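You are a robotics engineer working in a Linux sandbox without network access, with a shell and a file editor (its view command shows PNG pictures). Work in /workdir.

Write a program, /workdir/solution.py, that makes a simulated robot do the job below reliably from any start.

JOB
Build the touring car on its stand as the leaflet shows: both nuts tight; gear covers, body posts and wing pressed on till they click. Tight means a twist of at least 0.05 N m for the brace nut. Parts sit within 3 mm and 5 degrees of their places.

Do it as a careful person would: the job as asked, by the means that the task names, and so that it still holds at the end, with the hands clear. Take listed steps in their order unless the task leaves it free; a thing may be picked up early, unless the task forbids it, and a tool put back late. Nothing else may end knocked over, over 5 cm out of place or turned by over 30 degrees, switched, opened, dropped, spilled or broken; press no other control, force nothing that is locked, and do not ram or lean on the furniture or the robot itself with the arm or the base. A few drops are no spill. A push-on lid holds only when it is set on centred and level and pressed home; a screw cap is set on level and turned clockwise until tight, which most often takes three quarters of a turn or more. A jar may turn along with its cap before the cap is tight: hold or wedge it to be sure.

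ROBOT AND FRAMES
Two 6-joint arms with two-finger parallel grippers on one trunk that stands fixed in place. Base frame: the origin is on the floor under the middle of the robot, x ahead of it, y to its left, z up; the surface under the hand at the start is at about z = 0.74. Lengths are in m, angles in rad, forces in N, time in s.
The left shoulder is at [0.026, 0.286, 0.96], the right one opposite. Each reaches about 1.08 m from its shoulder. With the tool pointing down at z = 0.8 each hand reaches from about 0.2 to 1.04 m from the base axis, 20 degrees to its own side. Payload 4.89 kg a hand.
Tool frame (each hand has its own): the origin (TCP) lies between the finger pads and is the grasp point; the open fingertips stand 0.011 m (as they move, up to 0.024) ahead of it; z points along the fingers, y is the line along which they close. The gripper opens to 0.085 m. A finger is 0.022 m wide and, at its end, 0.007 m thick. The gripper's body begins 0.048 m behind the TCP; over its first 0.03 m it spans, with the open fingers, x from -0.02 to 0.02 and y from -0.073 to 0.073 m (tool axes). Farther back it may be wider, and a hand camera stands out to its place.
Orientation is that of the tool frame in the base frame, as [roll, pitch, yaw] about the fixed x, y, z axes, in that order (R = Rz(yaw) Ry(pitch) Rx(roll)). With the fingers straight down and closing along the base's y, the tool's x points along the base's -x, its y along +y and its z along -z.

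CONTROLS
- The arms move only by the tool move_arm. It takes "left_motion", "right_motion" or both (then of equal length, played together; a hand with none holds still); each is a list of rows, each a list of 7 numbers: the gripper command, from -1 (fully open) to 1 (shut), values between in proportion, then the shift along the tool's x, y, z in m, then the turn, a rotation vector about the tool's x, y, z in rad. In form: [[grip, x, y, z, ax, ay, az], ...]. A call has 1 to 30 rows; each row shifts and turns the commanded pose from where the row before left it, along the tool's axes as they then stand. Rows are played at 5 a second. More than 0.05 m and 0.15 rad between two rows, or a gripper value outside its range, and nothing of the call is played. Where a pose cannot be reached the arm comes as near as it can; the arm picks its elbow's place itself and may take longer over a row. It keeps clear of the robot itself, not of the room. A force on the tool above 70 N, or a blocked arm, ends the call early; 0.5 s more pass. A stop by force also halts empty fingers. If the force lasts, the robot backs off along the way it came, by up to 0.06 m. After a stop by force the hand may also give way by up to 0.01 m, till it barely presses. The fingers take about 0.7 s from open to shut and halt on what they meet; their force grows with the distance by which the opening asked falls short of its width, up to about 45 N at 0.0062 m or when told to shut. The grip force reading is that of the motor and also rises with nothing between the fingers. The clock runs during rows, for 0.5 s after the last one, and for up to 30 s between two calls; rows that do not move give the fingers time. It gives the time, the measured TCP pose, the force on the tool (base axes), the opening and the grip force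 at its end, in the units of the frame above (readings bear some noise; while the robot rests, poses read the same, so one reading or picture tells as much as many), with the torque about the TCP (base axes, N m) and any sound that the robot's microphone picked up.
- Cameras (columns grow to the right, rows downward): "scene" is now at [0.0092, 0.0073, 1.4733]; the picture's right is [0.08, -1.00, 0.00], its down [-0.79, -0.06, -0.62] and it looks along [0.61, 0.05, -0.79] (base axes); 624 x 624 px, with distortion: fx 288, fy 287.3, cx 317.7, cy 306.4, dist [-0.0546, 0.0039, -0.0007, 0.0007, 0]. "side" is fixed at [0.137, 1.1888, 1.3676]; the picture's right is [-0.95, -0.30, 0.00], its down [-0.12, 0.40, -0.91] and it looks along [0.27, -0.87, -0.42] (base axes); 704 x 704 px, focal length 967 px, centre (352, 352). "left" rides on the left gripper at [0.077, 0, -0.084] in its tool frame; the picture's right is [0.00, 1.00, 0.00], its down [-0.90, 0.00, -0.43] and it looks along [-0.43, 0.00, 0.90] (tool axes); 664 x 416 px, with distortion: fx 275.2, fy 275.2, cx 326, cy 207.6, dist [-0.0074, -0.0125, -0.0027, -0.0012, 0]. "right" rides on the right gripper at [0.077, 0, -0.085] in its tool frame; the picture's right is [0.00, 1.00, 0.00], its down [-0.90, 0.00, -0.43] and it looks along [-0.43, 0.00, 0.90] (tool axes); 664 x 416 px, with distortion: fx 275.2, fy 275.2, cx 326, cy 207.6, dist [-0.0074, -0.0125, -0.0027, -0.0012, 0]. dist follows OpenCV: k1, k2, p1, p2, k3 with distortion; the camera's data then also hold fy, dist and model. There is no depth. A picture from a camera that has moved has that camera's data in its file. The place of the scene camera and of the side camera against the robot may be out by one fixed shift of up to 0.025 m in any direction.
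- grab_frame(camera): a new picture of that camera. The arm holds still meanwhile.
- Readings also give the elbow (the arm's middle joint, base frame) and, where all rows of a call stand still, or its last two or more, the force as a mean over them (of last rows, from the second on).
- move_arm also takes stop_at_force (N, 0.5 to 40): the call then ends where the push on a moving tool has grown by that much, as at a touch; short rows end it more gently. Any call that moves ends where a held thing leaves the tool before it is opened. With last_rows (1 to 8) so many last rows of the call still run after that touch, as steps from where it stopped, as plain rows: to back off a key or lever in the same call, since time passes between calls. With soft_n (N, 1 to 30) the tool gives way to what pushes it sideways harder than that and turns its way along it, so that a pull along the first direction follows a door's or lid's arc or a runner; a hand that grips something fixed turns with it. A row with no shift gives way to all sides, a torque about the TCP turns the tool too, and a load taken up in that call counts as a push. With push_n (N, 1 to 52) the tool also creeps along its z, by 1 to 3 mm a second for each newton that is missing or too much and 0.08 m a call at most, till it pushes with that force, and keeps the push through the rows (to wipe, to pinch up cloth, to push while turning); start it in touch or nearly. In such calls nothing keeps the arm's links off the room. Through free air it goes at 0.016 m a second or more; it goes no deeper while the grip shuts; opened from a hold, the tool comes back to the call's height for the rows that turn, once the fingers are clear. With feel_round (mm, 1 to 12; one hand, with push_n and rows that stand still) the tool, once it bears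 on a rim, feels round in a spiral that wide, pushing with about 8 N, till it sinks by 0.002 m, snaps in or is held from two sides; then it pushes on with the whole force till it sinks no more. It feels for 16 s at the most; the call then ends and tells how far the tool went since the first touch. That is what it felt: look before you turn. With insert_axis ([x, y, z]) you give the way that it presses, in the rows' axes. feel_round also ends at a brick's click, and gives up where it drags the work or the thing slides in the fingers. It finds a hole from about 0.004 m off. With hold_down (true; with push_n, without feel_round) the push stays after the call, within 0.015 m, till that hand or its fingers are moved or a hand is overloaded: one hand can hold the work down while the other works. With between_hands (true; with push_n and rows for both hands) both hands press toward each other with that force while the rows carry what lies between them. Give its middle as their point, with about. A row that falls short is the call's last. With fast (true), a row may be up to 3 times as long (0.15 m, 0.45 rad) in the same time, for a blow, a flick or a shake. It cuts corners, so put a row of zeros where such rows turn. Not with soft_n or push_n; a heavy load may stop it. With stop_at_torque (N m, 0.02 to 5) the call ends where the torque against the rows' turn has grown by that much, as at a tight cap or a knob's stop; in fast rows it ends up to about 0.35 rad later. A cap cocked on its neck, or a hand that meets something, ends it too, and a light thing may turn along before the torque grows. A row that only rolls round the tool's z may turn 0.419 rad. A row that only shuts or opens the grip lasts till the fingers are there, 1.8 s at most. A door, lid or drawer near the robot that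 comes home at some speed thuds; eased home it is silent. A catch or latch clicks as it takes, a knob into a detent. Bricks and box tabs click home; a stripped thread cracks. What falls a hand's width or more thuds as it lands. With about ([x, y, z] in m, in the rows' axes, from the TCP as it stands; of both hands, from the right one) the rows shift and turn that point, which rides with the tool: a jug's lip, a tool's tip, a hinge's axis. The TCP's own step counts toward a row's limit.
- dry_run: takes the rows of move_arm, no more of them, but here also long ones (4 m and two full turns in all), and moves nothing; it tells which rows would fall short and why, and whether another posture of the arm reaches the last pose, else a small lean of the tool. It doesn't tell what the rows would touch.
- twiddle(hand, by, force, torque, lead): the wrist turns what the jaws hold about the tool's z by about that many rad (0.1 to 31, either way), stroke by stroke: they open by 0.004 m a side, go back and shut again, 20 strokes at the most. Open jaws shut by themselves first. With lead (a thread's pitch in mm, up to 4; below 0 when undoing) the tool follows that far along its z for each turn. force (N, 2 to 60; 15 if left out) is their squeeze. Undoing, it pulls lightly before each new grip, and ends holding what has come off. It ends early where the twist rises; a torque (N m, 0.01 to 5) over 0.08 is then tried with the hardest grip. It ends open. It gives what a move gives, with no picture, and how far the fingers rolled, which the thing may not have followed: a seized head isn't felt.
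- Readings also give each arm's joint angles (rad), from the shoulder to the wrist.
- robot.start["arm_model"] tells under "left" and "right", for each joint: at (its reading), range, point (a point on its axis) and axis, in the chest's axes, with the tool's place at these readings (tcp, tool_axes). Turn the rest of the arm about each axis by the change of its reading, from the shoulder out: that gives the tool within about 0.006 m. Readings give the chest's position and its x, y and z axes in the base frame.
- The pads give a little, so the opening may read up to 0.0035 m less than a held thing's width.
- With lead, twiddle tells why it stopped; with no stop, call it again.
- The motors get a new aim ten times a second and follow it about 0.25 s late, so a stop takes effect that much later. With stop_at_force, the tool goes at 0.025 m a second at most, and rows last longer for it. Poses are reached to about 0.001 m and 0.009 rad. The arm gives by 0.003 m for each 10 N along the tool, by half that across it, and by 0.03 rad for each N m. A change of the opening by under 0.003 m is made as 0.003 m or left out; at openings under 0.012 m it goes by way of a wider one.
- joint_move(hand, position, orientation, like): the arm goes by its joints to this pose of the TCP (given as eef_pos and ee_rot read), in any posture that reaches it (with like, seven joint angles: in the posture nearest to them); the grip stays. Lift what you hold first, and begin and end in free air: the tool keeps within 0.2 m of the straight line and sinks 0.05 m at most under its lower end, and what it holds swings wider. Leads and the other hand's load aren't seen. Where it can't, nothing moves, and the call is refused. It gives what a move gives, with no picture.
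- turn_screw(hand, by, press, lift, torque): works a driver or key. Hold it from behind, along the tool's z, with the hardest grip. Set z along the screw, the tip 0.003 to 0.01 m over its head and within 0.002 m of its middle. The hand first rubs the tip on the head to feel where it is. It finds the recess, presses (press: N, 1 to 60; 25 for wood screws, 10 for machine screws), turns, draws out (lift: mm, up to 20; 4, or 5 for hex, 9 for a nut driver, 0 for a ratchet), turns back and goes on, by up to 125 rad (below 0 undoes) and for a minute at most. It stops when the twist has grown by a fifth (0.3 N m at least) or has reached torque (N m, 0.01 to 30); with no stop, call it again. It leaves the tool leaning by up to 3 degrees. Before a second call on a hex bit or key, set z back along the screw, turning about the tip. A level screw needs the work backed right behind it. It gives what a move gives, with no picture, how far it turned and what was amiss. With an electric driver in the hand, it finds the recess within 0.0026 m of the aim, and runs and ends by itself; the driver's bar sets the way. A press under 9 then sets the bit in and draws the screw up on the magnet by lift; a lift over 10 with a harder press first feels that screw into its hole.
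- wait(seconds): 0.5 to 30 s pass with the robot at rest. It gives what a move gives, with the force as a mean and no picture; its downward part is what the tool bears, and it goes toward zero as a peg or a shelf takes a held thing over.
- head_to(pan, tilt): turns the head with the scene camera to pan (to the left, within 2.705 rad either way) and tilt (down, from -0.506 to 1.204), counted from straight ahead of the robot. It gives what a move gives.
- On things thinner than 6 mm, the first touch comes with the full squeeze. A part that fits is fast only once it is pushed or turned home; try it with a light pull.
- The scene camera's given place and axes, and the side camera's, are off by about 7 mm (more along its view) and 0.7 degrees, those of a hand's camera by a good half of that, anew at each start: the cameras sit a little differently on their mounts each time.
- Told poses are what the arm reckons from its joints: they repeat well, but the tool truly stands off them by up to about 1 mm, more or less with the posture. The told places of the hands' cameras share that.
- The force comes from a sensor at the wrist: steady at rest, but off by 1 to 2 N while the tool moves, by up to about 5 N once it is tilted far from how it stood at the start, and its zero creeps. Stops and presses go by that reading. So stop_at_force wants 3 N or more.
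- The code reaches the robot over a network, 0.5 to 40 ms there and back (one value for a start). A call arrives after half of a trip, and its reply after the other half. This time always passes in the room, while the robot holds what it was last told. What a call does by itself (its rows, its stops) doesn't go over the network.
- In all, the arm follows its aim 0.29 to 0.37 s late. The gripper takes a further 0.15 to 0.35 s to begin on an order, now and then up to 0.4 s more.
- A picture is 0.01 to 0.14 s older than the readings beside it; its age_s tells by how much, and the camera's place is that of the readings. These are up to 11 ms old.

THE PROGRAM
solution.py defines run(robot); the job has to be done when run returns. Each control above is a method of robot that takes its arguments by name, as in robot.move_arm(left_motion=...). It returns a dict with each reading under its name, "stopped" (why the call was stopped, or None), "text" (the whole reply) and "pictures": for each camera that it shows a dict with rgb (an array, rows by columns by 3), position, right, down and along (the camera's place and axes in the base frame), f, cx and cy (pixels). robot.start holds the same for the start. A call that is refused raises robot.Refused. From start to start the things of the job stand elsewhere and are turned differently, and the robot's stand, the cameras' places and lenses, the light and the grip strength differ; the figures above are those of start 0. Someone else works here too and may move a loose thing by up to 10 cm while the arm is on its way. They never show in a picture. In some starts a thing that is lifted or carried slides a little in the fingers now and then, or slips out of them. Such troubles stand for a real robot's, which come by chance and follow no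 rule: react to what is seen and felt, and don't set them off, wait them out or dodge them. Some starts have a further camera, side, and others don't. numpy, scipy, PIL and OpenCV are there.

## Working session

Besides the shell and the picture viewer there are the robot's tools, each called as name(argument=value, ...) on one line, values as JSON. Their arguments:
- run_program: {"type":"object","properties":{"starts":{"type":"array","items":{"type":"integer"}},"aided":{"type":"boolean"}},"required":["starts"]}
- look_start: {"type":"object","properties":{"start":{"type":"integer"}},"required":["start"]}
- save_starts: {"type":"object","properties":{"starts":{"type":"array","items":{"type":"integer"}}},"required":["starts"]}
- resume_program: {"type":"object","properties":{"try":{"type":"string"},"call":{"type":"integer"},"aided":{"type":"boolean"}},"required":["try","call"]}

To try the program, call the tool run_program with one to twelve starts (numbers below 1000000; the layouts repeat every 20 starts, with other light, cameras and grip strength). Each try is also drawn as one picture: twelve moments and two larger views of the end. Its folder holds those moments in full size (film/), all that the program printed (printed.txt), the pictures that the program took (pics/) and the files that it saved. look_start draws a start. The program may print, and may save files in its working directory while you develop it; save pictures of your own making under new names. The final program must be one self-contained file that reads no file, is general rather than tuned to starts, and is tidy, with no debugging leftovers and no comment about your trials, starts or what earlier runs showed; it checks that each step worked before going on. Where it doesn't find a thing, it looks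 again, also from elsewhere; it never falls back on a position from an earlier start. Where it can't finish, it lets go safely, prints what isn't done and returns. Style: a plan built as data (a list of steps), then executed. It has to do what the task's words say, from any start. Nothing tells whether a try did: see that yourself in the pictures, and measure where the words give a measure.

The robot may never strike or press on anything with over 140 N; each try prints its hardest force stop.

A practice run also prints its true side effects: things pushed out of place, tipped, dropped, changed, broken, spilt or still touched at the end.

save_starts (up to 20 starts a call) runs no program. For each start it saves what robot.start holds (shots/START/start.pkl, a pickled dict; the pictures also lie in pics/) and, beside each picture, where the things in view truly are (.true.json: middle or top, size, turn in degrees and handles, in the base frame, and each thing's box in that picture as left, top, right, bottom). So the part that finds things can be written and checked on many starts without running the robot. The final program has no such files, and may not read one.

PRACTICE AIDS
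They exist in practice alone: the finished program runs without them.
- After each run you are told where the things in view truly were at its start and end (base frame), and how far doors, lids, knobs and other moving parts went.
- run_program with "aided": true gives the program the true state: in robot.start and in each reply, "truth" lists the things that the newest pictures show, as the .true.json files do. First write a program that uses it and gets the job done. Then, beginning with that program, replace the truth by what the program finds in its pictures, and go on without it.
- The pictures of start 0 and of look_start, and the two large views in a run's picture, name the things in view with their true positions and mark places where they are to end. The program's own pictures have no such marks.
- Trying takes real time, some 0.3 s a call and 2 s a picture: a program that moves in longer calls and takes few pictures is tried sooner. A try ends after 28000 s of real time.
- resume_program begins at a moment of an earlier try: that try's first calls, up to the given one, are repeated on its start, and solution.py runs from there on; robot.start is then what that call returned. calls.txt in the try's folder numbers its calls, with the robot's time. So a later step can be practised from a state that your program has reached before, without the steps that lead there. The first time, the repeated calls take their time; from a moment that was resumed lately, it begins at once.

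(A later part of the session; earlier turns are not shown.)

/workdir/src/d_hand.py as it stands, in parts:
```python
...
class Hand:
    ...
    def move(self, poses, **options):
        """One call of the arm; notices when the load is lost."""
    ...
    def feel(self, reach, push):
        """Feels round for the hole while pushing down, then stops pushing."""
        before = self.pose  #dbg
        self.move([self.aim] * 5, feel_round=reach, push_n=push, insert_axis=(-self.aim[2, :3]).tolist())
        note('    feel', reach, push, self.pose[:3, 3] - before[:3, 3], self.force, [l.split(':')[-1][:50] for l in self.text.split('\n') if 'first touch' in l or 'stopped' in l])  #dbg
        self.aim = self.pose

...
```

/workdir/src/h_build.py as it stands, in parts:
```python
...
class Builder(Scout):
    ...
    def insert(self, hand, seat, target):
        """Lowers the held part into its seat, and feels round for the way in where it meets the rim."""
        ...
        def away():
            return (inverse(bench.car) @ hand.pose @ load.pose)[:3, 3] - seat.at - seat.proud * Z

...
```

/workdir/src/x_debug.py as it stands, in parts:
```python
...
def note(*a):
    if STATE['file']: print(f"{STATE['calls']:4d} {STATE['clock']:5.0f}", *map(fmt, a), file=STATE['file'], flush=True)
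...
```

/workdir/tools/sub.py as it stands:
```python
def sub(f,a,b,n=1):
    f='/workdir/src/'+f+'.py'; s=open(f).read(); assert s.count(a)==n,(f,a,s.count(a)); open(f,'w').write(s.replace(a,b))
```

run_program(starts=[0], aided=true)

```text
start 0: the program ran to its end; ended at 23 s after 15 calls; force stops 0; side effects: none; picture: runs/022_start0/film.png
truly, at the start (base frame, m): drive battery middle [0.435, 0.382, 0.757], turned -90.0 degrees; battery brace middle [0.408, 0.295, 0.759], turned 144.0 degrees; receiver middle [0.573, 0.195, 0.756], turned -167.0 degrees; steering servo middle [0.455, 0.095, 0.764], turned -114.0 degrees; speed control middle [0.413, 0.142, 0.758], turned 163.0 degrees; drive motor middle [0.434, -0.041, 0.765], turned -90.0 degrees; wheel axle middle [0.632, 0.333, 0.778], turned -90.0 degrees; wheel axle middle [0.632, -0.151, 0.778], turned -90.0 degrees; drive shaft middle [0.434, -0.176, 0.769], turned -90.0 degrees; top deck middle [0.502, 0.092, 0.762], turned -90.0 degrees; foam bumper middle [0.499, 0.324, 0.756], turned 0.0 degrees; brace nut middle [0.352, 0.43, 0.748], turned -33.0 degrees; brace nut middle [0.668, -0.321, 0.746], turned -15.0 degrees; gear cover middle [0.508, 0.421, 0.755], turned -62.0 degrees; gear cover middle [0.612, -0.294, 0.751], turned -163.0 degrees; body post middle [0.657, 0.453, 0.754], turned 172.0 degrees
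truly, at the end (base frame, m): drive battery middle [0.435, 0.382, 0.757], turned -90.0 degrees; battery brace middle [0.408, 0.295, 0.759], turned 144.0 degrees; receiver middle [0.573, 0.195, 0.756], turned -167.0 degrees; steering servo middle [0.455, 0.095, 0.764], turned -114.0 degrees; speed control middle [0.413, 0.142, 0.758], turned 163.0 degrees; drive motor middle [0.434, -0.041, 0.765], turned -90.0 degrees; wheel axle middle [0.632, 0.333, 0.778], turned -90.0 degrees; wheel axle middle [0.632, -0.151, 0.778], turned -90.0 degrees; drive shaft middle [0.434, -0.176, 0.769], turned -90.0 degrees; top deck middle [0.502, 0.092, 0.762], turned -90.0 degrees; foam bumper middle [0.499, 0.324, 0.756], turned 0.0 degrees; brace nut middle [0.352, 0.43, 0.748], turned -33.0 degrees; brace nut middle [0.668, -0.321, 0.746], turned -15.0 degrees; gear cover middle [0.508, 0.421, 0.755], turned -62.0 degrees; gear cover middle [0.612, -0.294, 0.751], turned -163.0 degrees; body post middle [0.657, 0.453, 0.754], turned 172.0 degrees
25 ['push_n', 'insert_axis'] 2 1.1 [-0.2  0.1 -1.3] [ 0.53 -0.54  0.66] ['clock: 6.6', 'right_ft_force: [0.4, -0.8, 0.5]', 'right_mean force: [0.53, -0.54, 0.66]', 'right_wrist_torque: [0.09, 0.01, -0.05]', "right joints allow a turn about the tool's z of: [3.142, -2.967]"]
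25 ['push_n'] 2 1.1 [-0.9 -0.1 -3.2] [ 0.47 -0.34  0.37] ['clock: 8.8', 'right_ft_force: [0.5, -0.3, 0.6]', 'right_mean force: [0.47, -0.34, 0.37]', 'right_wrist_torque: [0.02, -0.01, -0.02]', "right joints allow a turn about the tool's z of: [3.142, -2.967]"]
25 ['push_n'] 8 2.3 [ -4.9   0.4 -10.8] [ 0.46 -0.51  0.23] ['clock: 12.2', 'right_ft_force: [0.7, -0.6, -0.1]', 'right_mean force: [0.46, -0.51, 0.23]', 'right_wrist_torque: [0.07, 0.06, -0.04]', "right joints allow a turn about the tool's z of: [3.142, -2.967]"]
0 ['push_n', 'insert_axis'] 2 1.1 [ 0.1 -0.2 -2.7] [-0.79 -0.75  0.33] ['clock: 16.1', 'right_ft_force: [-0.9, -0.6, 0.7]', 'right_mean force: [-0.79, -0.75, 0.33]', 'right_wrist_torque: [0.08, -0.15, 0.01]', "right joints allow a turn about the tool's z of: [3.142, -2.793]"]
0 ['push_n'] 2 1.1 [ 0.1  0.1 -3.1] [-0.62 -0.7  -0.1 ] ['clock: 18.3', 'right_ft_force: [-0.7, -1.0, 0.3]', 'right_mean force: [-0.62, -0.7, -0.1]', 'right_wrist_torque: [0.15, -0.12, 0.01]', "right joints allow a turn about the tool's z of: [3.142, -2.793]"]
0 ['push_n'] 8 2.4 [  0.3  -0.3 -12.2] [-0.71 -0.29 -0.1 ] ['clock: 21.8', 'right_ft_force: [-0.8, -0.8, -0.6]', 'right_mean force: [-0.71, -0.29, -0.1]', 'right_wrist_torque: [0.11, -0.14, 0.01]', "right joints allow a turn about the tool's z of: [3.142, -2.793]"]
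```

```bash
cd /workdir && python - <<'E'
import sys; sys.path.insert(0,'/workdir/tools')
from sub import sub
sub('d_hand','''    def feel(self, reach, push):
        """Feels round for the hole while pushing down, then stops pushing."""
        before = self.pose  #dbg
        self.move([self.aim] * 5, feel_round=reach, push_n=push, insert_axis=(-self.aim[2, :3]).tolist())
        note('    feel', reach, push,''','''    def push_down(self, push, rows, **options):
        """Creeps straight down for so many rows till it pushes with that force."""
        before = self.pose  #dbg
        self.move([self.aim] * rows, push_n=push, insert_axis=(-self.aim[2, :3]).tolist(), **options)
        note('    feel' if options else '    bear', options.get('feel_round', rows), push,''')
sub('h_build','''    dodge is a level offset at which the part has to come down to the entry height."""''','''    Within slack of its rest it sinks the last way by itself. dodge is a level offset at which the part has to
    come down to the entry height."""''')
sub('h_build','''    screwed: bool = False
''','''    slack: float = 1
    screwed: bool = False
''')
sub('h_build','''    def has_taken(self, touch, end):
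        """Whether a part has gone in that first touched at one offset from its rest here and ended at the other.
        There is leeway, as it may have slid in the fingers."""
        rim = self.entry - self.proud
        sunk = end[2] < min(rim - 1.2, 5.7) or touch[2] - end[2] > 0.55 * rim
        return sunk and end[2] > -4.5 and math.hypot(*end[:2]) < 5.5
''','''    def is_down(self, touch, end):
        """Whether a part needs no more pushing that first touched at one offset from its rest and is now at the other."""
        return end[2] < self.slack or touch[2] - end[2] > 0.55 * (self.entry - self.proud)

    def has_taken(self, touch, end):
        """Whether it has gone in. There is leeway, as it may have slid in the fingers."""
        sunk = self.is_down(touch, end) or end[2] < min(self.entry - self.proud - 1.2, 5.7)
        return sunk and end[2] > -4.5 and math.hypot(*end[:2]) < 5.5
''')
sub('h_build','''        """Lowers the held part into its seat, and feels round for the way in where it meets the rim."""''','''        """Lowers the held part into its seat. Where it meets the rim, it is pushed, and then feels round for the way in."""''')
sub('h_build','''            if (touch := away())[2] > 0.8:
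                hand.feel(reach, seat.push)
''','''            touch = away()
            if not seat.is_down(touch, away()):
                hand.push_down(seat.push, rows=min(4 + round(3.5 * touch[2] / seat.push), 20))
            if not seat.is_down(touch, away()):
                hand.push_down(seat.push, rows=5, feel_round=reach)
''')
sub('z_plan',"entry=17.6, push=5, dodge","entry=17.6, push=5, slack=10.5, dodge")
E
grep -n "feel_round" src/*.py | cut -c1-150; python tmp/st2.py 021 | head -30;  python tmp/sl.py 021 2.2 | head -40
```

```text
src/d_hand.py:125:        if (reply['stopped'] and options.get('stop_at_force') != 3 and 'feel_round' not in options) or 'heard' in self.text: note(' 
src/d_hand.py:180:        note('    feel' if options else '    bear', options.get('feel_round', rows), push, self.pose[:3, 3] - before[:3, 3], self.fo
src/h_build.py:162:                hand.push_down(seat.push, rows=5, feel_round=reach)
battery (14 -35 22) n=12 direct 50% h=-0.2 seated med [-0.2 -0.1 -0.4  1.2] max [0.5 0.8 0.7 3. ] minscore 1.68
      400:4.7>0.9(-0.4,-2.0) 401:5.9>1.3(-1.7,-1.7) 407:6.2>2.2(-0.1,0.8) 409:8.9>4.3(-1.0,-1.6) 415:3.5>-0.2(-1.1,-0.3) 416:3.9>-0.1(-0.0,-1.0)
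brace (14 -35 41) n=12 direct 58% h=0.1 seated med [ 0.3  0.1 -0.1  1. ] max [0.6 0.6 0.3 2. ] minscore 1.62
      401:4.0>1.6(2.3,-0.9) 403:12.1>0.6(0.7,0.3) 404:12.3>0.8(0.3,-0.1) 407:10.6>-0.3(0.8,-1.0) 416:1.8>1.2(0.5,0.6)
nut (-32 -35 45) n=12 direct 67% h=-1.0 seated med  max  minscore 
      401:1.8>-1.4(-3.4,0.4) 403:1.8>-0.8(0.1,-2.4) 409:2.6>-1.5(0.3,-0.9) 414:1.2>-2.7(-0.4,-1.2)
nut (60 -35 45) n=12 direct 92% h=-0.7 seated med  max  minscore 
      416:5.8>2.1(0.0,1.0)
control (-16.5 33 22) n=12 direct 42% h=-0.3 seated med [-0.2  0.  -0.5  1.6] max [0.9 0.8 0.7 2.6] minscore 1.72
      400:3.9>-0.6(-1.8,0.6) 402:3.1>-1.0(-0.2,-0.0) 403:3.8>-0.7(-2.7,-0.5) 404:6.6>1.6(-3.4,0.9) 407:3.0>-0.7(-5.0,0.9) 409:4.0>0.0(1.5,-1.2) 416:0.9>1.3(1.3,-0.4)
servo (-55.3 33 22) n=12 direct 25% h=0.3 seated med [ 0.  -0.2 -0.1  2.9] max [0.9 0.9 0.5 6.2] minscore 1.52
      400:4.5>-0.8(-1.5,-1.6) 401:1.5>1.4(1.7,-1.4) 402:4.1>-0.7(-0.4,0.5) 403:6.2>1.5(-1.3,-0.9) 406:3.3>-1.1(-4.5,-0.1) 407:3.5>3.7(-0.6,-0.0) 409:6.9>5.7(-2.6,-1.5) 409:11.0>5.9(0.3,-0.4) 415:3.3>-1.3(-1.8,-1.7) 416:3.5>0.2(-0.2,-0.7)
receiver (-56 -35 22) n=12 direct 58% h=-0.5 seated med [ 0.2  0.1 -0.9  1.7] max [0.7 0.5 1.4 2.8] minscore 1.76
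      403:2.5>-1.2(0.8,-0.9) 404:3.8>-1.0(2.4,0.7) 406:3.7>-0.4(1.1,1.2) 414:3.4>-1.0(-1.7,1.0) 419:4.8>-0.3(0.4,-0.3)
motor (30 27.1 41.6) n=12 direct 75% h=-0.9 seated med [ 0.3 -0.3 -0.6  2. ] max [0.9 0.7 0.9 2.7] minscore 1.5
      403:3.7>-0.5(1.9,-0.3) 414:2.0>-0.8(-0.5,1.3) 415:7.7>2.7(0.8,-3.4)
axle (-100 0 41.6) n=12 direct 67% h=-0.7 seated med [ 0.4 -0.4 -0.3  0.4] max [0.5 0.8 0.6 1.5] minscore 1.12
      403:1.6>-2.2(0.1,0.3) 404:8.4>-0.3(-3.0,-2.5) 414:12.2>-2.4(3.9,0.1) 416:6.2>-2.4(-3.0,-2.8)
axle (100 0 41.6) n=12 direct 92% h=-0.3 seated med [ 0.3  0.  -0.5  0.3] max [0.7 0.8 1.1 1.5] minscore 1.07
      407:4.2>-1.1(0.9,-0.4)
shaft (0 0 42.1) n=12 direct 75% h=-0.0 seated med [ 0.3  0.3 -0.2  0.1] max [0.9 0.6 0.5 0.3] minscore 1.57
      407:4.7>-1.4(1.7,-0.4) 409:0.9>0.2(-0.4,-0.2) 415:0.8>0.5(1.0,-0.3)
cover (-100 0 46.8) n=12 direct 25% h=0.6 seated med [-0.2 -0.1 -0.2  0.9] max [0.5 0.4 0.8 1.4] minscore 1.82
      400:2.5>-0.6(-1.0,-0.4) 404:9.8>-1.6(2.4,-0.2) 406:2.5>-0.2(-0.5,1.9) 407:2.4>0.1(-1.4,-2.5) 409:3.4>-0.1(-1.9,-3.0) 414:3.1>0.4(-0.9,-2.7) 415:3.0>0.3(-0.2,-1.9) 416:4.7>0.4(-0.1,1.2) 419:2.6>-0.1(-1.9,-2.9)
cover (100 0 46.8) n=12 direct 33% h=0.1 seated med [ 0.3  0.  -0.2  1. ] max [0.5 0.3 0.3 1.3] minscore 1.75
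      400:2.8>-1.8(2.6,-1.5) 401:1.8>-2.1(2.7,-0.7) 402:2.7>-0.7(1.1,0.2) 404:2.8>0.1(1.7,-1.9) 407:2.2>-0.8(1.7,-2.6) 409:8.0>2.1(1.8,-1.8) 415:2.5>-0.5(2.3,-1.6) 416:2.8>-1.1(1.7,1.1)
deck (0 0 62.7) n=12 direct 50% h=0.4 seated med [0.2 0.1 0.1 0.8] max [0.6 1.  0.6 4.3] minscore 1.7
      400:11.7>-0.5(0.5,-0.1) 401:4.0>4.0(-1.4,0.2) 407:11.1>-0.3(0.7,0.1) 409:10.1>0.6(0.1,-0.6) 416:3.8>4.1(1.3,-0.2) 419:11.0>0.1(0.7,-0.1)
post (-131 0 65.7) n=12 direct 33% h=-0.2 seated med [ 0.3 -0.1  0.1  0.6] max [0.6 0.5 0.9 1.1] minscore 1.6
      400:5.4>-1.0(-1.8,-1.8) 402:12.8>4.1(2.0,0.5) 403:6.7>-0.7(-0.3,0.2) 404:6.1>-0.7(-0.5,-0.1) 407:6.4>-0.5(0.6,3.5) 409:6.0>-0.8(0.3,-0.5) 416:6.0>-1.1(-0.4,0.4) 419:5.1>-1.8(-0.1,-0.3)
runs/021_start400 36 3
   71 battery err[-0.4 -0.4 -0.3] fit[-0.3 -0.1 0.0] tilt 0/3 yaw -1
   74 battery err[0.0 0.1 0.2] fit[0.2 0.0 0.0] tilt 4/0 yaw -1
   793 bumper err[1.6 -1.4 -0.3] fit[0.5 -0.6 -0.0] tilt 0/0 yaw 4
runs/021_start401 38 3
   104 brace err[0.0 -0.2 2.2] fit[-0.0 -0.1 -0.0] tilt 3/4 yaw 0
   563 deck err[-0.2 0.4 3.7] fit[0.2 -0.0 0.0] tilt 0/0 yaw 0
   566 deck err[0.3 -0.2 4.1] fit[0.4 0.0 0.0] tilt 0/0 yaw -0
runs/021_start402 38 1
   663 post err[-1.0 0.3 4.2] fit[1.5 0.1 0.0] tilt 1/1 yaw 0
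runs/021_start403 36 1
   251 servo err[0.0 0.4 2.3] fit[0.2 0.0 -0.0] tilt 0/0 yaw 0
runs/021_start404 36 1
   213 control err[1.1 -0.1 3.7] fit[-0.5 -0.1 -0.0] tilt 1/1 yaw -0
runs/021_start406 34 2
   266 servo err[0.0 -0.1 -0.7] fit[-0.4 0.0 -0.0] tilt 0/4 yaw 0
   269 servo err[0.1 -0.3 -0.4] fit[-0.2 -0.0 -0.0] tilt 4/0 yaw 0
runs/021_start407 34 3
   74 battery err[0.6 -0.5 2.5] fit[1.1 0.1 0.0] tilt 0/0 yaw 0
   250 servo err[0.0 -0.1 4.4] fit[-0.2 -0.0 -0.0] tilt 0/0 yaw -0
   253 servo err[0.7 0.6 4.1] fit[0.1 0.0 0.0] tilt 0/0 yaw -0
runs/021_start409 37 7
   74 battery err[0.9 0.2 4.2] fit[-0.1 0.0 0.0] tilt 1/0 yaw -0
   229 nut err[0.6 0.4 -0.6] fit[-0.6 -0.0 -0.0] tilt 0/4 yaw 0
   232 nut err[0.4 0.6 0.2] fit[0.2 0.0 0.0] tilt 4/1 yaw 0
   303 servo err[1.4 -0.2 6.7] fit[-0.5 0.0 -0.0] tilt 5/2 yaw -0
   306 servo err[0.9 -0.2 6.7] fit[-0.6 -0.0 -0.0] tilt 5/1 yaw -0
   311 servo err[1.6 0.1 6.7] fit[-0.6 -0.0 -0.0] tilt 0/2 yaw 0
   544 cover err[0.8 -0.2 2.8] fit[1.9 -0.0 0.0] tilt 1/0 yaw 0
runs/021_start414 37 1
   785 bumper err[1.7 0.5 -3.6] fit[0.5 0.7 0.0] tilt 9/2 yaw 3
runs/021_start415 39 2
   101 brace err[0.3 -0.2 -0.4] fit[0.0 -0.2 -0.0] tilt 4/0 yaw 0
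   365 motor err[-0.0 -1.2 2.7] fit[1.6 0.1 0.0] tilt 10/0 yaw -0
runs/021_start416 36 2
   636 post err[0.3 0.2 -2.5] fit[-0.8 -0.0 -0.0] tilt 0/0 yaw 0
   855 bumper err[2.1 -1.6 1.3] fit[0.9 -0.0 -0.0] tilt 2/1 yaw 5
runs/021_start419 46 4
   887 bumper err[0.8 -0.7 -2.7] fit[0.8 -0.0 0.0] tilt 7/1 yaw 2
   892 bumper err[1.6 -0.8 -6.9] fit[0.3 -0.6 0.0] tilt 17/1 yaw 3
```

```bash
cd /workdir && for s in 400 401 402 403 404 406 407 409 414 415 416 419; do echo "== $s"; grep "twiddle" runs/021_start$s/notes.txt | cut -c1-200 | awk '{$1="";print}' | cut -c1-130; done | head -70; grep -c "snap" runs/021_*/notes.txt
```

```text
== 400
 420 twiddle 20.8 False (: 7)
 483 twiddle 15.7 False (: 6)
 509 twiddle 1.83 True (: 3 stopped: the twist at the wrist rose to the torque asked for)
 624 twiddle 16.2 False (: 6)
 689 twiddle 15.7 False (: 6)
 736 twiddle 6.32 True (: 5 stopped: the twist at the wrist rose to the torque asked for)
== 401
 465 twiddle 20.1 False (: 7)
 529 twiddle 15.7 False (: 6)
 556 twiddle 2.25 True (: 3 stopped: the twist at the wrist rose to the torque asked for)
 676 twiddle 16.1 False (: 6)
 740 twiddle 15.7 False (: 6)
 789 twiddle 6.67 True (: 5 stopped: the twist at the wrist rose to the torque asked for)
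== 402
 412 twiddle 19.9 False (: 7)
 475 twiddle 15.7 False (: 6)
 502 twiddle 2.27 True (: 3 stopped: the twist at the wrist rose to the torque asked for)
 614 twiddle 16.2 False (: 6)
 677 twiddle 15.7 False (: 6)
 724 twiddle 6.32 True (: 5 stopped: the twist at the wrist rose to the torque asked for)
== 403
 371 twiddle 20.8 False (: 7)
 437 twiddle 15.7 False (: 6)
 464 twiddle 2.20 True (: 3 stopped: the twist at the wrist rose to the torque asked for)
 581 twiddle 16.4 False (: 6)
 647 twiddle 15.7 False (: 6)
 695 twiddle 6.70 True (: 5 stopped: the twist at the wrist rose to the torque asked for)
== 404
 356 twiddle 16.8 False (: 6)
 419 twiddle 15.7 False (: 6)
 456 twiddle 5.41 True (: 4 stopped: the twist at the wrist rose to the torque asked for)
 568 twiddle 16.4 False (: 6)
 630 twiddle 15.7 False (: 6)
 686 twiddle 7.16 True (: 6 stopped: the twist at the wrist rose to the torque asked for)
== 406
 381 twiddle 20.6 False (: 7)
 445 twiddle 15.7 False (: 6)
 472 twiddle 2.30 True (: 3 stopped: the twist at the wrist rose to the torque asked for)
 595 twiddle 16.8 False (: 6)
 660 twiddle 15.7 False (: 6)
 700 twiddle 5.38 True (: 4 stopped: the twist at the wrist rose to the torque asked for)
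== 407
 413 twiddle 16.8 False (: 6)
 477 twiddle 15.7 False (: 6)
 515 twiddle 5.32 True (: 4 stopped: the twist at the wrist rose to the torque asked for)
 630 twiddle 16.6 False (: 6)
 695 twiddle 15.7 False (: 6)
 742 twiddle 6.30 True (: 5 stopped: the twist at the wrist rose to the torque asked for)
== 409
 414 twiddle 20.8 False (: 7)
 476 twiddle 15.7 False (: 6)
 503 twiddle 1.85 True (: 3 stopped: the twist at the wrist rose to the torque asked for)
 688 twiddle 15.9 False (: 6)
 752 twiddle 15.7 False (: 6)
 799 twiddle 6.68 True (: 5 stopped: the twist at the wrist rose to the torque asked for)
== 414
 388 twiddle 16.8 False (: 6)
 453 twiddle 15.7 False (: 6)
 491 twiddle 5.29 True (: 4 stopped: the twist at the wrist rose to the torque asked for)
 611 twiddle 16.1 False (: 6)
 676 twiddle 15.7 False (: 6)
 733 twiddle 6.63 True (: 6 stopped: the twist at the wrist rose to the torque asked for)
== 415
 375 twiddle 20.8 False (: 7)
 440 twiddle 15.7 False (: 6)
 467 twiddle 1.80 True (: 3 stopped: the twist at the wrist rose to the torque asked for)
 650 twiddle 15.9 False (: 6)
 715 twiddle 15.7 False (: 6)
 765 twiddle 6.49 True (: 5 stopped: the twist at the wrist rose to the torque asked for)
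runs/021_start400/notes.txt:4
runs/021_start401/notes.txt:3
runs/021_start402/notes.txt:3
runs/021_start403/notes.txt:3
runs/021_start404/notes.txt:3
runs/021_start406/notes.txt:3
runs/021_start407/notes.txt:3
runs/021_start409/notes.txt:3
runs/021_start414/notes.txt:3
runs/021_start415/notes.txt:3
runs/021_start416/notes.txt:3
runs/021_start419/notes.txt:3
```

```bash
cd /workdir && ls src tools runs | head -80 && wc -l src/*.py
```

```text
runs:
002_start1
003_start0
004_start16
005_start16
006_start16
007_start16
007_start3
007_start5
008_start16
009_start16
010_start16
011_start0
011_start1
011_start2
011_start3
011_start4
011_start5
011_start6
011_start7
011_start8
011_start9
012_start10
012_start11
012_start12
012_start13
012_start14
012_start15
012_start16
012_start17
012_start18
012_start19
012_start7
013_start4
014_start4
015_start4
016_start100
016_start101
016_start102
016_start106
016_start107
016_start109
016_start112
016_start113
016_start116
016_start119
017_start7
017_start8
018_start1
018_start7
018_start8
019_start202
019_start203
019_start205
019_start208
019_start210
019_start211
019_start212
019_start213
019_start214
019_start215
019_start217
019_start218
020_start300
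020_start301
020_start303
020_start304
020_start305
020_start306
020_start307
020_start308
020_start309
020_start310
020_start316
020_start319
021_start400
021_start401
021_start402
021_start403
021_start404
   260 src/a_geom.py
   136 src/b_shapes.py
   102 src/c_kinds.py
   206 src/c_view.py
   216 src/d_hand.py
   307 src/e_find.py
   261 src/f_grasp.py
   197 src/g_scout.py
   335 src/h_build.py
    62 src/x_debug.py
    42 src/z_plan.py
  2124 total
```

```bash
cd /workdir && cat tools/build.py && cat src/h_build.py
```

```text
import sys,re
final=len(sys.argv)>1
names=['a_geom','b_shapes','c_kinds','d_hand','c_view','e_find','f_grasp','g_scout','h_build']+([] if final else ['x_debug'])+['z_plan']
text='\n\n\n'.join(open(f'/workdir/src/{n}.py').read().strip('\n') for n in names)+'\n'
if final: text=''.join(l for l in text.splitlines(True) if '#dbg' not in l)
open('/workdir/solution.py','w').write(text)
compile(text,'solution.py','exec'); print(len(text.splitlines()),'lines')
# ---------------------------------------------------------------------------
# Building
# ---------------------------------------------------------------------------

ATTEMPTS = 12
SEARCH_WIDTHS = (3, 4, 5)
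NUT_TORQUE = 0.1  # N m
NUT_TURN = 25  # a nut can't be tight before it has turned this far
PRESS_FORCE = 45


@dataclass(eq=False)
class Seat:
    """Where a part belongs in the car's frame. It begins to engage at the entry height over that place, and
    rests proud of it until it is screwed or pressed home. push is the force with which it may feel for its way.
    Within slack of its rest it sinks the last way by itself. dodge is a level offset at which the part has to
    come down to the entry height."""
    name: str
    at: tuple
    entry: float
    proud: float = 0
    push: float = 8
    slack: float = 1
    screwed: bool = False
    dodge: tuple = (0, 0)

    def __post_init__(self):
        self.kind = KINDS[self.name]
        self.poses = equivalents(self.kind, pose_of(self.at))
        over = (self.entry + 5) * Z
        self.way = [over] + [over + (*self.dodge, rise) for rise in (0, 25)] * any(self.dodge)

    def is_down(self, touch, end):
        """Whether a part needs no more pushing that first touched at one offset from its rest and is now at the other."""
        return end[2] < self.slack or touch[2] - end[2] > 0.55 * (self.entry - self.proud)

    def has_taken(self, touch, end):
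        """Whether it has gone in. There is leeway, as it may have slid in the fingers."""
        sunk = self.is_down(touch, end) or end[2] < min(self.entry - self.proud - 1.2, 5.7)
        return sunk and end[2] > -4.5 and math.hypot(*end[:2]) < 5.5


@dataclass(eq=False)
class Step:
    """The seats that one step of the leaflet fills. Parts that click home are then pressed with both hands at
    once, so that the chassis doesn't tip: each spot is a place on its centre line (x, z) and the slope there."""
    title: str
    seats: list
    spots: tuple = ()


class Builder(Scout):
    """Takes the parts and fits them to the car."""

    def __init__(self, robot):
        super().__init__(robot)
        self.filled, self.clicks = {}, 0

    def refit_car(self, views):
        """Follows the chassis, which lies loose on its stand."""
        bench, hand = self.bench, views[0].hand
        others = bench.things()[2:] + hand.held(hand.pose)
        car, agreement = fit(CHASSIS, bench.car, views, (3, 3, 1, 0.005, 0.005, 0.02), others, reaches=(7, 5, 3, 2, 1.5, 1.5))
        note('    car', offset(bench.car, car)[:3], offset(bench.car, car)[3:] / DEG, agreement.mean(), len(agreement))  #dbg
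        if agreement.sum() > 40:
            bench.car = car

    def refit_load(self, view):
        """Measures how far along the pads the part sits."""
        load, tool = view.hand.load, view.hand.pose
        shape, taken, things = load.part.kind.shape, tool @ load.taken, self.bench.things()
        if load.part.kind.soft:
            shape = squashed(shape, inverse(load.taken), (view.hand.opening + 0.7) / load.grasp.width)
            pose, agreement = fit(shape, taken, [view], (0.5, 1.2, 0.02, 1e-3, 1e-3, 0.04), things, tool[:3, :3], (8, 6, 4, 3, 2, 1.5))
        else:
            pose, agreement = fit(shape, taken, [view], (0.5, 0.1, 0.02, 1e-3, 1e-3, 1e-3), things, tool[:3, :3])
        note('    load', slid(load.part.kind, tool, taken, pose), agreement.mean(), len(agreement))  #dbg
        keep('load ' + load.part.kind.name, [view], [(load.part.kind.shape, pose), (load.part.kind.shape, taken), (CHASSIS, self.bench.car)])  #dbg
        load.pose = inverse(tool) @ pose

    def confirm(self, view, part, expected, fussy):
        """The pose of a part after a last look from just above it."""
        kind, things = part.kind, self.bench.things(but=part)
        likeness = Likeness(kind.shape, kind.key, [view], things, moved(expected, kind.shape.middle))
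        spread = (2, 2, 0.01 + lean(view.tool), 1e-4, 1e-4, 0.05)
        fits = [fit(kind.shape, start, [view], spread, things, reaches=(6, 4, 3, 2, 1.5))
                for start in (expected, likeness.climb(expected, (8, 4, 2), (0, 1, 5))[1])]
        pose, agreement = max(fits, key=lambda pair: likeness(pair[0]) + pair[1].mean() + 0.15 * (pair is fits[0]))
        note('    before grasp', [(moved(p, kind.shape.middle) - moved(expected, kind.shape.middle), misfit(kind, p, expected)[1] / DEG, w.mean(), likeness(p)) for p, w in fits])  #dbg
        keep('grasp ' + kind.name, [view], [(kind.shape, pose), (kind.shape, expected)])  #dbg
        if likeness(pose) + 2 * agreement.mean() < (1.0 if fussy else 0.6) or misfit(kind, pose, expected)[0] > 3:
            raise Trouble(f'the {kind.name} is no longer where it was')
        return pose

    def take(self, part, move, fussy):
        """Grasps the part and lifts it."""
        hand, grasp, name = move.hand, move.grasp, part.kind.name
        self.travel(hand, backed(move.pose @ grasp.tool), move.opening)
        pose = self.confirm(hand.look(), part, move.pose, fussy)
        tool = pose @ grasp.tool
        hand.settle(backed(tool))
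        stopped = hand.creep(hand.corrected(tool), 5, step=4)
        if stopped and np.linalg.norm(hand.pose[:3, 3] - tool[:3, 3]) > 2.5:
            raise Trouble(f'the fingers met something at the {name}', tool)
        hand.settle(tool)
        error = offset(hand.pose, tool)
        hand.grip(grasp.width - 8)
        note('    gripped', hand.opening, 'of', grasp.width, 'off', error[:3], error[3:] / DEG, hand.force)  #dbg
        if not hand.asked + 1.5 < hand.opening < grasp.width + 2:
            hand.grip(move.opening)
            raise Trouble(f'the fingers did not close well on the {name}', tool)
        taken = nudged(np.eye(4), error * [1, 0, 1, 0, 1, 0]) @ inverse(grasp.tool)
        hand.load, part.pose = Load(part, grasp, taken, taken), None
        for way in [move.pull] * bool(move.pull.any()) + [12 * Z]:
            hand.creep(shifted(hand.aim, way), 12, step=4)
        self.rise(hand)
        self.refit_load(hand.look())

    def let_go(self, hand, opening):
        """Opens the fingers and draws them back; gives the pose in which the part was left."""
        pose, hand.load = hand.pose @ hand.load.pose, None
        hand.grip(opening)
        hand.creep(backed(hand.aim), 8, still=1)
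        return pose

    def lay_down(self, hand, target, opening):
        part = hand.load.part
        self.travel(hand, shifted(target, 15 * Z) @ inverse(hand.load.pose))
        self.refit_load(hand.look())
        tool = target @ inverse(hand.load.pose)
        if hand.creep(shifted(tool, 5 * Z), 6, step=3) or hand.creep(shifted(hand.corrected(tool), -1.5 * Z), 3, step=1):
            hand.follow([shifted(hand.aim, 0.7 * Z)])
        pose = self.let_go(hand, opening)
        note('    laid', where(self.bench, part.kind, pose))  #dbg
        part.pose = shifted(pose, (self.bench.level(pose[:3, 3]) - lowest([(part.kind.shape, pose)])) * Z)

    def insert(self, hand, seat, target):
        """Lowers the held part into its seat. Where it meets the rim, it is pushed, and then feels round for the way in."""
        bench, load = self.bench, hand.load

        def tool(way):
            return bench.car @ shifted(target, way) @ inverse(load.pose)

        def away():
            return (inverse(bench.car) @ hand.pose @ load.pose)[:3, 3] - seat.at - seat.proud * Z

        self.travel(hand, tool(seat.way[-1] + 2 * Z))
        for way in seat.way[-2::-1]:
            hand.creep(tool(way), 5, step=3)
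        for reach in SEARCH_WIDTHS:
            view = hand.look()
            self.refit_car([view])
            self.refit_load(view)
            hand.settle(tool(seat.way[0]))
            top = hand.aim
            hand.creep(shifted(hand.corrected(tool(seat.proud * Z)), -3 * Z), 3, step=1.5)
            note('    down', away()[2], 'off', offset(tool(np.zeros(3)), hand.pose)[3:] / DEG, away()[:2], hand.force, hand.opening)  #dbg
            touch = away()
            if not seat.is_down(touch, away()):
                hand.push_down(seat.push, rows=min(4 + round(3.5 * touch[2] / seat.push), 20))
            if not seat.is_down(touch, away()):
                hand.push_down(seat.push, rows=5, feel_round=reach)
                note('    felt', away()[2], 'off', offset(tool(np.zeros(3)), hand.pose)[3:] / DEG, away()[:2], hand.opening)  #dbg
            if seat.has_taken(touch, away()):
                return
            hand.creep(shifted(hand.aim, (top[2, 3] - hand.aim[2, 3] + 1) * Z), 10, step=3, still=1)
        raise Trouble(f'the {seat.name} does not go into its seat', tool(np.zeros(3)))

    def screw(self, hand, seat):
        """Turns the nut down its stud, centring the fingers on it anew for each series of strokes.
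        Tells whether it got tight."""
        opening, turned, hand.load = hand.load.grasp.width + 8, 0, None
        for _ in range(7):
            hand.grip(opening)
            self.refit_car([hand.look()])
            height = 5.5 + seat.proud * max(0, 1 - turned / 40) + tip_reach(opening)
            upright = swing(hand.aim[:3, 2], -self.bench.car[:3, 2]) @ hand.aim[:3, :3]
            goal = pose_of(moved(self.bench.car, seat.at) + height * Z, upright)
            note('    centre', goal[:3, 3] - hand.pose[:3, 3])  #dbg
            hand.settle(goal)
            rolled, tight = hand.twiddle(31, NUT_TORQUE)
            turned += rolled
            note('    twiddle', rolled, tight, hand.text.split('strokes')[-1].split())  #dbg
            if tight and turned > NUT_TURN:
                break
        hand.grip(opening)
        hand.creep(backed(hand.aim), 8, still=1)
        return tight and turned > NUT_TURN

    def inspect(self, hand, part, seated, views):
        """Measures a part that should have the seated pose in the car's frame, by these views and two more.
        Gives its true pose in that frame, or None if it doesn't show."""
        kind, bench = part.kind, self.bench
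        views = views + self.close_views(kind.shape, bench.car @ seated, bench.things(but=part), hand)
        self.refit_car(views)
        due, things = bench.car @ seated, bench.things(but=part)
        likeness = Likeness(kind.shape, kind.key, views, things, moved(due, kind.shape.middle))
        starts = [due] + sweep(kind.shape, [shifted(due, 3 * Z)], grid((5, 1), (5, 1), (5, 1)), views, things, 2)
        fits = [fit(kind.shape, start, views, (2, 2, 2, 0.04, 0.04, 0.04), things) for start in starts]
        pose, agreement = max(fits, key=lambda pair: likeness(pair[0]) + 2 * pair[1].mean() + 0.15 * (pair is fits[0]))
        note('    seated', [(moved(inverse(bench.car) @ p, kind.shape.middle) - moved(seated, kind.shape.middle), misfit(kind, p, due)[1] / DEG, w.mean(), likeness(p)) for p, w in fits])  #dbg
        keep('seat ' + kind.name, views, [(kind.shape, pose), (kind.shape, due), (CHASSIS, bench.car)])  #dbg
        return inverse(bench.car) @ pose if likeness(pose) + 2 * agreement.mean() > 0.75 else None

    def check_seat(self, hand, part, seat, seated):
        """Looks whether the part has stayed in its seat."""
        pose = self.inspect(hand, part, seated, [hand.look()])
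        distance, angle = (math.inf, 0) if pose is None else misfit(part.kind, pose, seated)
        if distance > (5 if seat.screwed else 1.7 if seat.proud else 2.4) or angle > 4 * DEG + 1.5 / part.kind.shape.radius:
            self.loosen(part, pose, seat)
            raise Trouble(f'the {seat.name} is not in its seat')

    def loosen(self, part, pose, seat):
        """Counts the part as lying loose near the seat, at that pose in the car's frame if it is known."""
        part.pose, part.fitted = None if pose is None else self.bench.car @ pose, False
        part.last_seen = moved(self.bench.car, seat.at)

    def recover(self, hand):
        """Frees the hand after a failure: what it holds goes onto a free place, or else onto what is under it."""
        if hand.load:
            load, bench = hand.load, self.bench
            kind, things = load.part.kind, bench.obstacles()
            hand.creep(shifted(hand.aim, 20 * Z), 10, step=3)
            for up in sorted(kind.ups, key=lambda up: kind.apart(up, (hand.pose @ load.pose)[2, :3])):
                for _, target, opening in restings(bench, things, free_poses(bench, kind, up, things), hand, kind, load.grasp):
                    return self.lay_down(hand, target, opening)
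            hand.creep(shifted(hand.aim, (bench.mat[2, 3] - hand.aim[2, 3]) * Z), 3, step=2)
            load.part.pose = self.let_go(hand, load.grasp.width + 6)
        self.rise(hand)

    def next_part(self, seat):
        """A loose part that lies where the seated one is to be, or else the nearest that fits the seat."""
        bench, place = self.bench, moved(self.bench.car, seat.at)
        seated, chassis = [(seat.kind.shape, bench.car @ seat.poses[0])], [(CHASSIS, bench.car)]
        loose = [part for part in bench.parts if not part.fitted]
        for part in loose:
            if part.pose is not None and part.kind is not seat.kind:
                if gap(part.kind.shape, part.pose, seated, 20) < gap(part.kind.shape, part.pose, chassis, 23) - 3:
                    return part
        spots = {part: part.last_seen if part.pose is None else part.pose[:3, 3] for part in loose if part.kind is seat.kind}
        return min(spots, key=lambda part: math.inf if spots[part] is None else np.linalg.norm(spots[part] - place))

    def fill(self, seat, fussy):
        """Makes one move toward filling the seat."""
        part = self.next_part(seat)
        self.locate(part)
        planner, fits = Planner(self.bench, self.hands, part), part.kind is seat.kind
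        move = fits and planner.to_seat(seat, fussy) or planner.aside() or fits and planner.to_seat(seat, False)
        if not move:
            raise Trouble(f'the fingers can not get at the {part.kind.name}')
        note('  move', describe(move))  #dbg
        hand = move.hand
        self.take(part, move, fussy)
        if move.aside:
            return self.lay_down(hand, move.target, move.release)
        self.insert(hand, seat, move.target)
        seated = shifted(move.target, seat.proud * Z)
        self.loosen(part, seated, seat)
        if not seat.screwed:
            self.let_go(hand, move.release)
            self.check_seat(hand, part, seat, seated)
        elif not self.screw(hand, seat):
            self.check_seat(hand, part, seat, seated)
            raise Lost('the nut does not get tight')
        part.pose, part.fitted, self.filled[seat] = move.target, True, part

    def push_together(self, aims):
        rows = {f'{hand.side}_motion': hand.rows([aim] * 3) for hand, aim in zip(self.hands, aims)}
        reply = self.hands[0].robot.move_arm(**rows)
        for hand in self.hands:
            hand.read(reply)
            hand.aim = hand.pose if reply['stopped'] else hand.aim
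        self.clicks += reply['text'].count('snap')
        note('    press', [(hand.pose[:3, 3], hand.force) for hand in self.hands], heard(reply))  #dbg

    def press(self, step):
        """Presses the step's parts home, ever harder till each has clicked."""
        bench, tools = self.bench, {}
        for hand, (x, z, slope) in zip(self.hands, sorted(step.spots, key=lambda spot: -spot[0] * bench.car[1, 0])):
            facing = DOWN @ turn(Z, math.pi * (x > 0))
            tools[hand] = bench.car @ pose_of((x, 0, z), turn(Y, -slope * DEG) @ facing) @ pose_of(-tip_reach(0) * Z)
        for number, hand in enumerate(sorted(self.hands, key=lambda hand: hand.sign * hand.aim[1, 3])):
            self.travel(hand, shifted(tools[hand], 8 * Z), 0, alone=number == 0)
        idle = [hand.force for hand in self.hands]
        for hand in self.hands:
            hand.creep(shifted(hand.aim, -12 * Z), 3, step=1.5)
            note('    touch', hand.side, hand.pose[:3, 3] - tools[hand][:3, 3], hand.force)  #dbg
        rest = [hand.aim for hand in self.hands]
        for _ in range(14):
            pushes = [hand.force - zero for hand, zero in zip(self.hands, idle)]
            if self.clicks < len(step.seats) and max(push[2] for push in pushes) < PRESS_FORCE:
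                self.push_together([shifted(hand.aim, push * [0.15, 0.15, 0] - 2.5 * Z) for hand, push in zip(self.hands, pushes)])
        self.push_together(rest)
        self.push_together([shifted(aim, 25 * Z) for aim in rest])
        for hand in self.hands:
            self.park(hand)
        if self.clicks < len(step.seats):
            self.check_home(step)

    def check_home(self, step):
        """Looks which of the step's parts stands proud, if any; its seat then counts as empty again."""
        poses = {seat: self.inspect(None, self.filled[seat], self.filled[seat].pose, []) for seat in step.seats}
        heights = {seat: math.inf if pose is None else pose[2, 3] - seat.at[2] for seat, pose in poses.items()}
        seat = max(heights, key=heights.get)
        if heights[seat] > 0.6:
            self.loosen(self.filled.pop(seat), poses[seat], seat)
            raise Trouble(f'the {seat.name} has not clicked home')

    def carry_out(self, step):
        """Does a step of the plan; after a failure it frees the hands and tries again."""
        tries, failed, self.clicks = collections.Counter(), False, 0
        while (seat := next((seat for seat in step.seats if seat not in self.filled), None)) or step.spots:
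            tries[seat] += 1
            if tries[seat] > ATTEMPTS:
                raise Lost('it has failed too often')
            try:
                for hand in self.hands if failed else ():
                    self.recover(hand)
                failed = False
                if not seat:
                    return self.press(step)
                note(seat.name, seat.at)  #dbg
                self.fill(seat, fussy=tries[seat] <= 4)
            except Lost:
                raise
            except Trouble as trouble:
                print(f'Trying again: {trouble}.')
                self.bench.mishaps += [trouble.tool] * (trouble.tool is not None)
                failed = True

    def leave(self):
        """Lays down what is still held and takes the hands clear."""
        for hand in self.hands if self.bench else ():
            self.recover(hand)
            self.park(hand)
```

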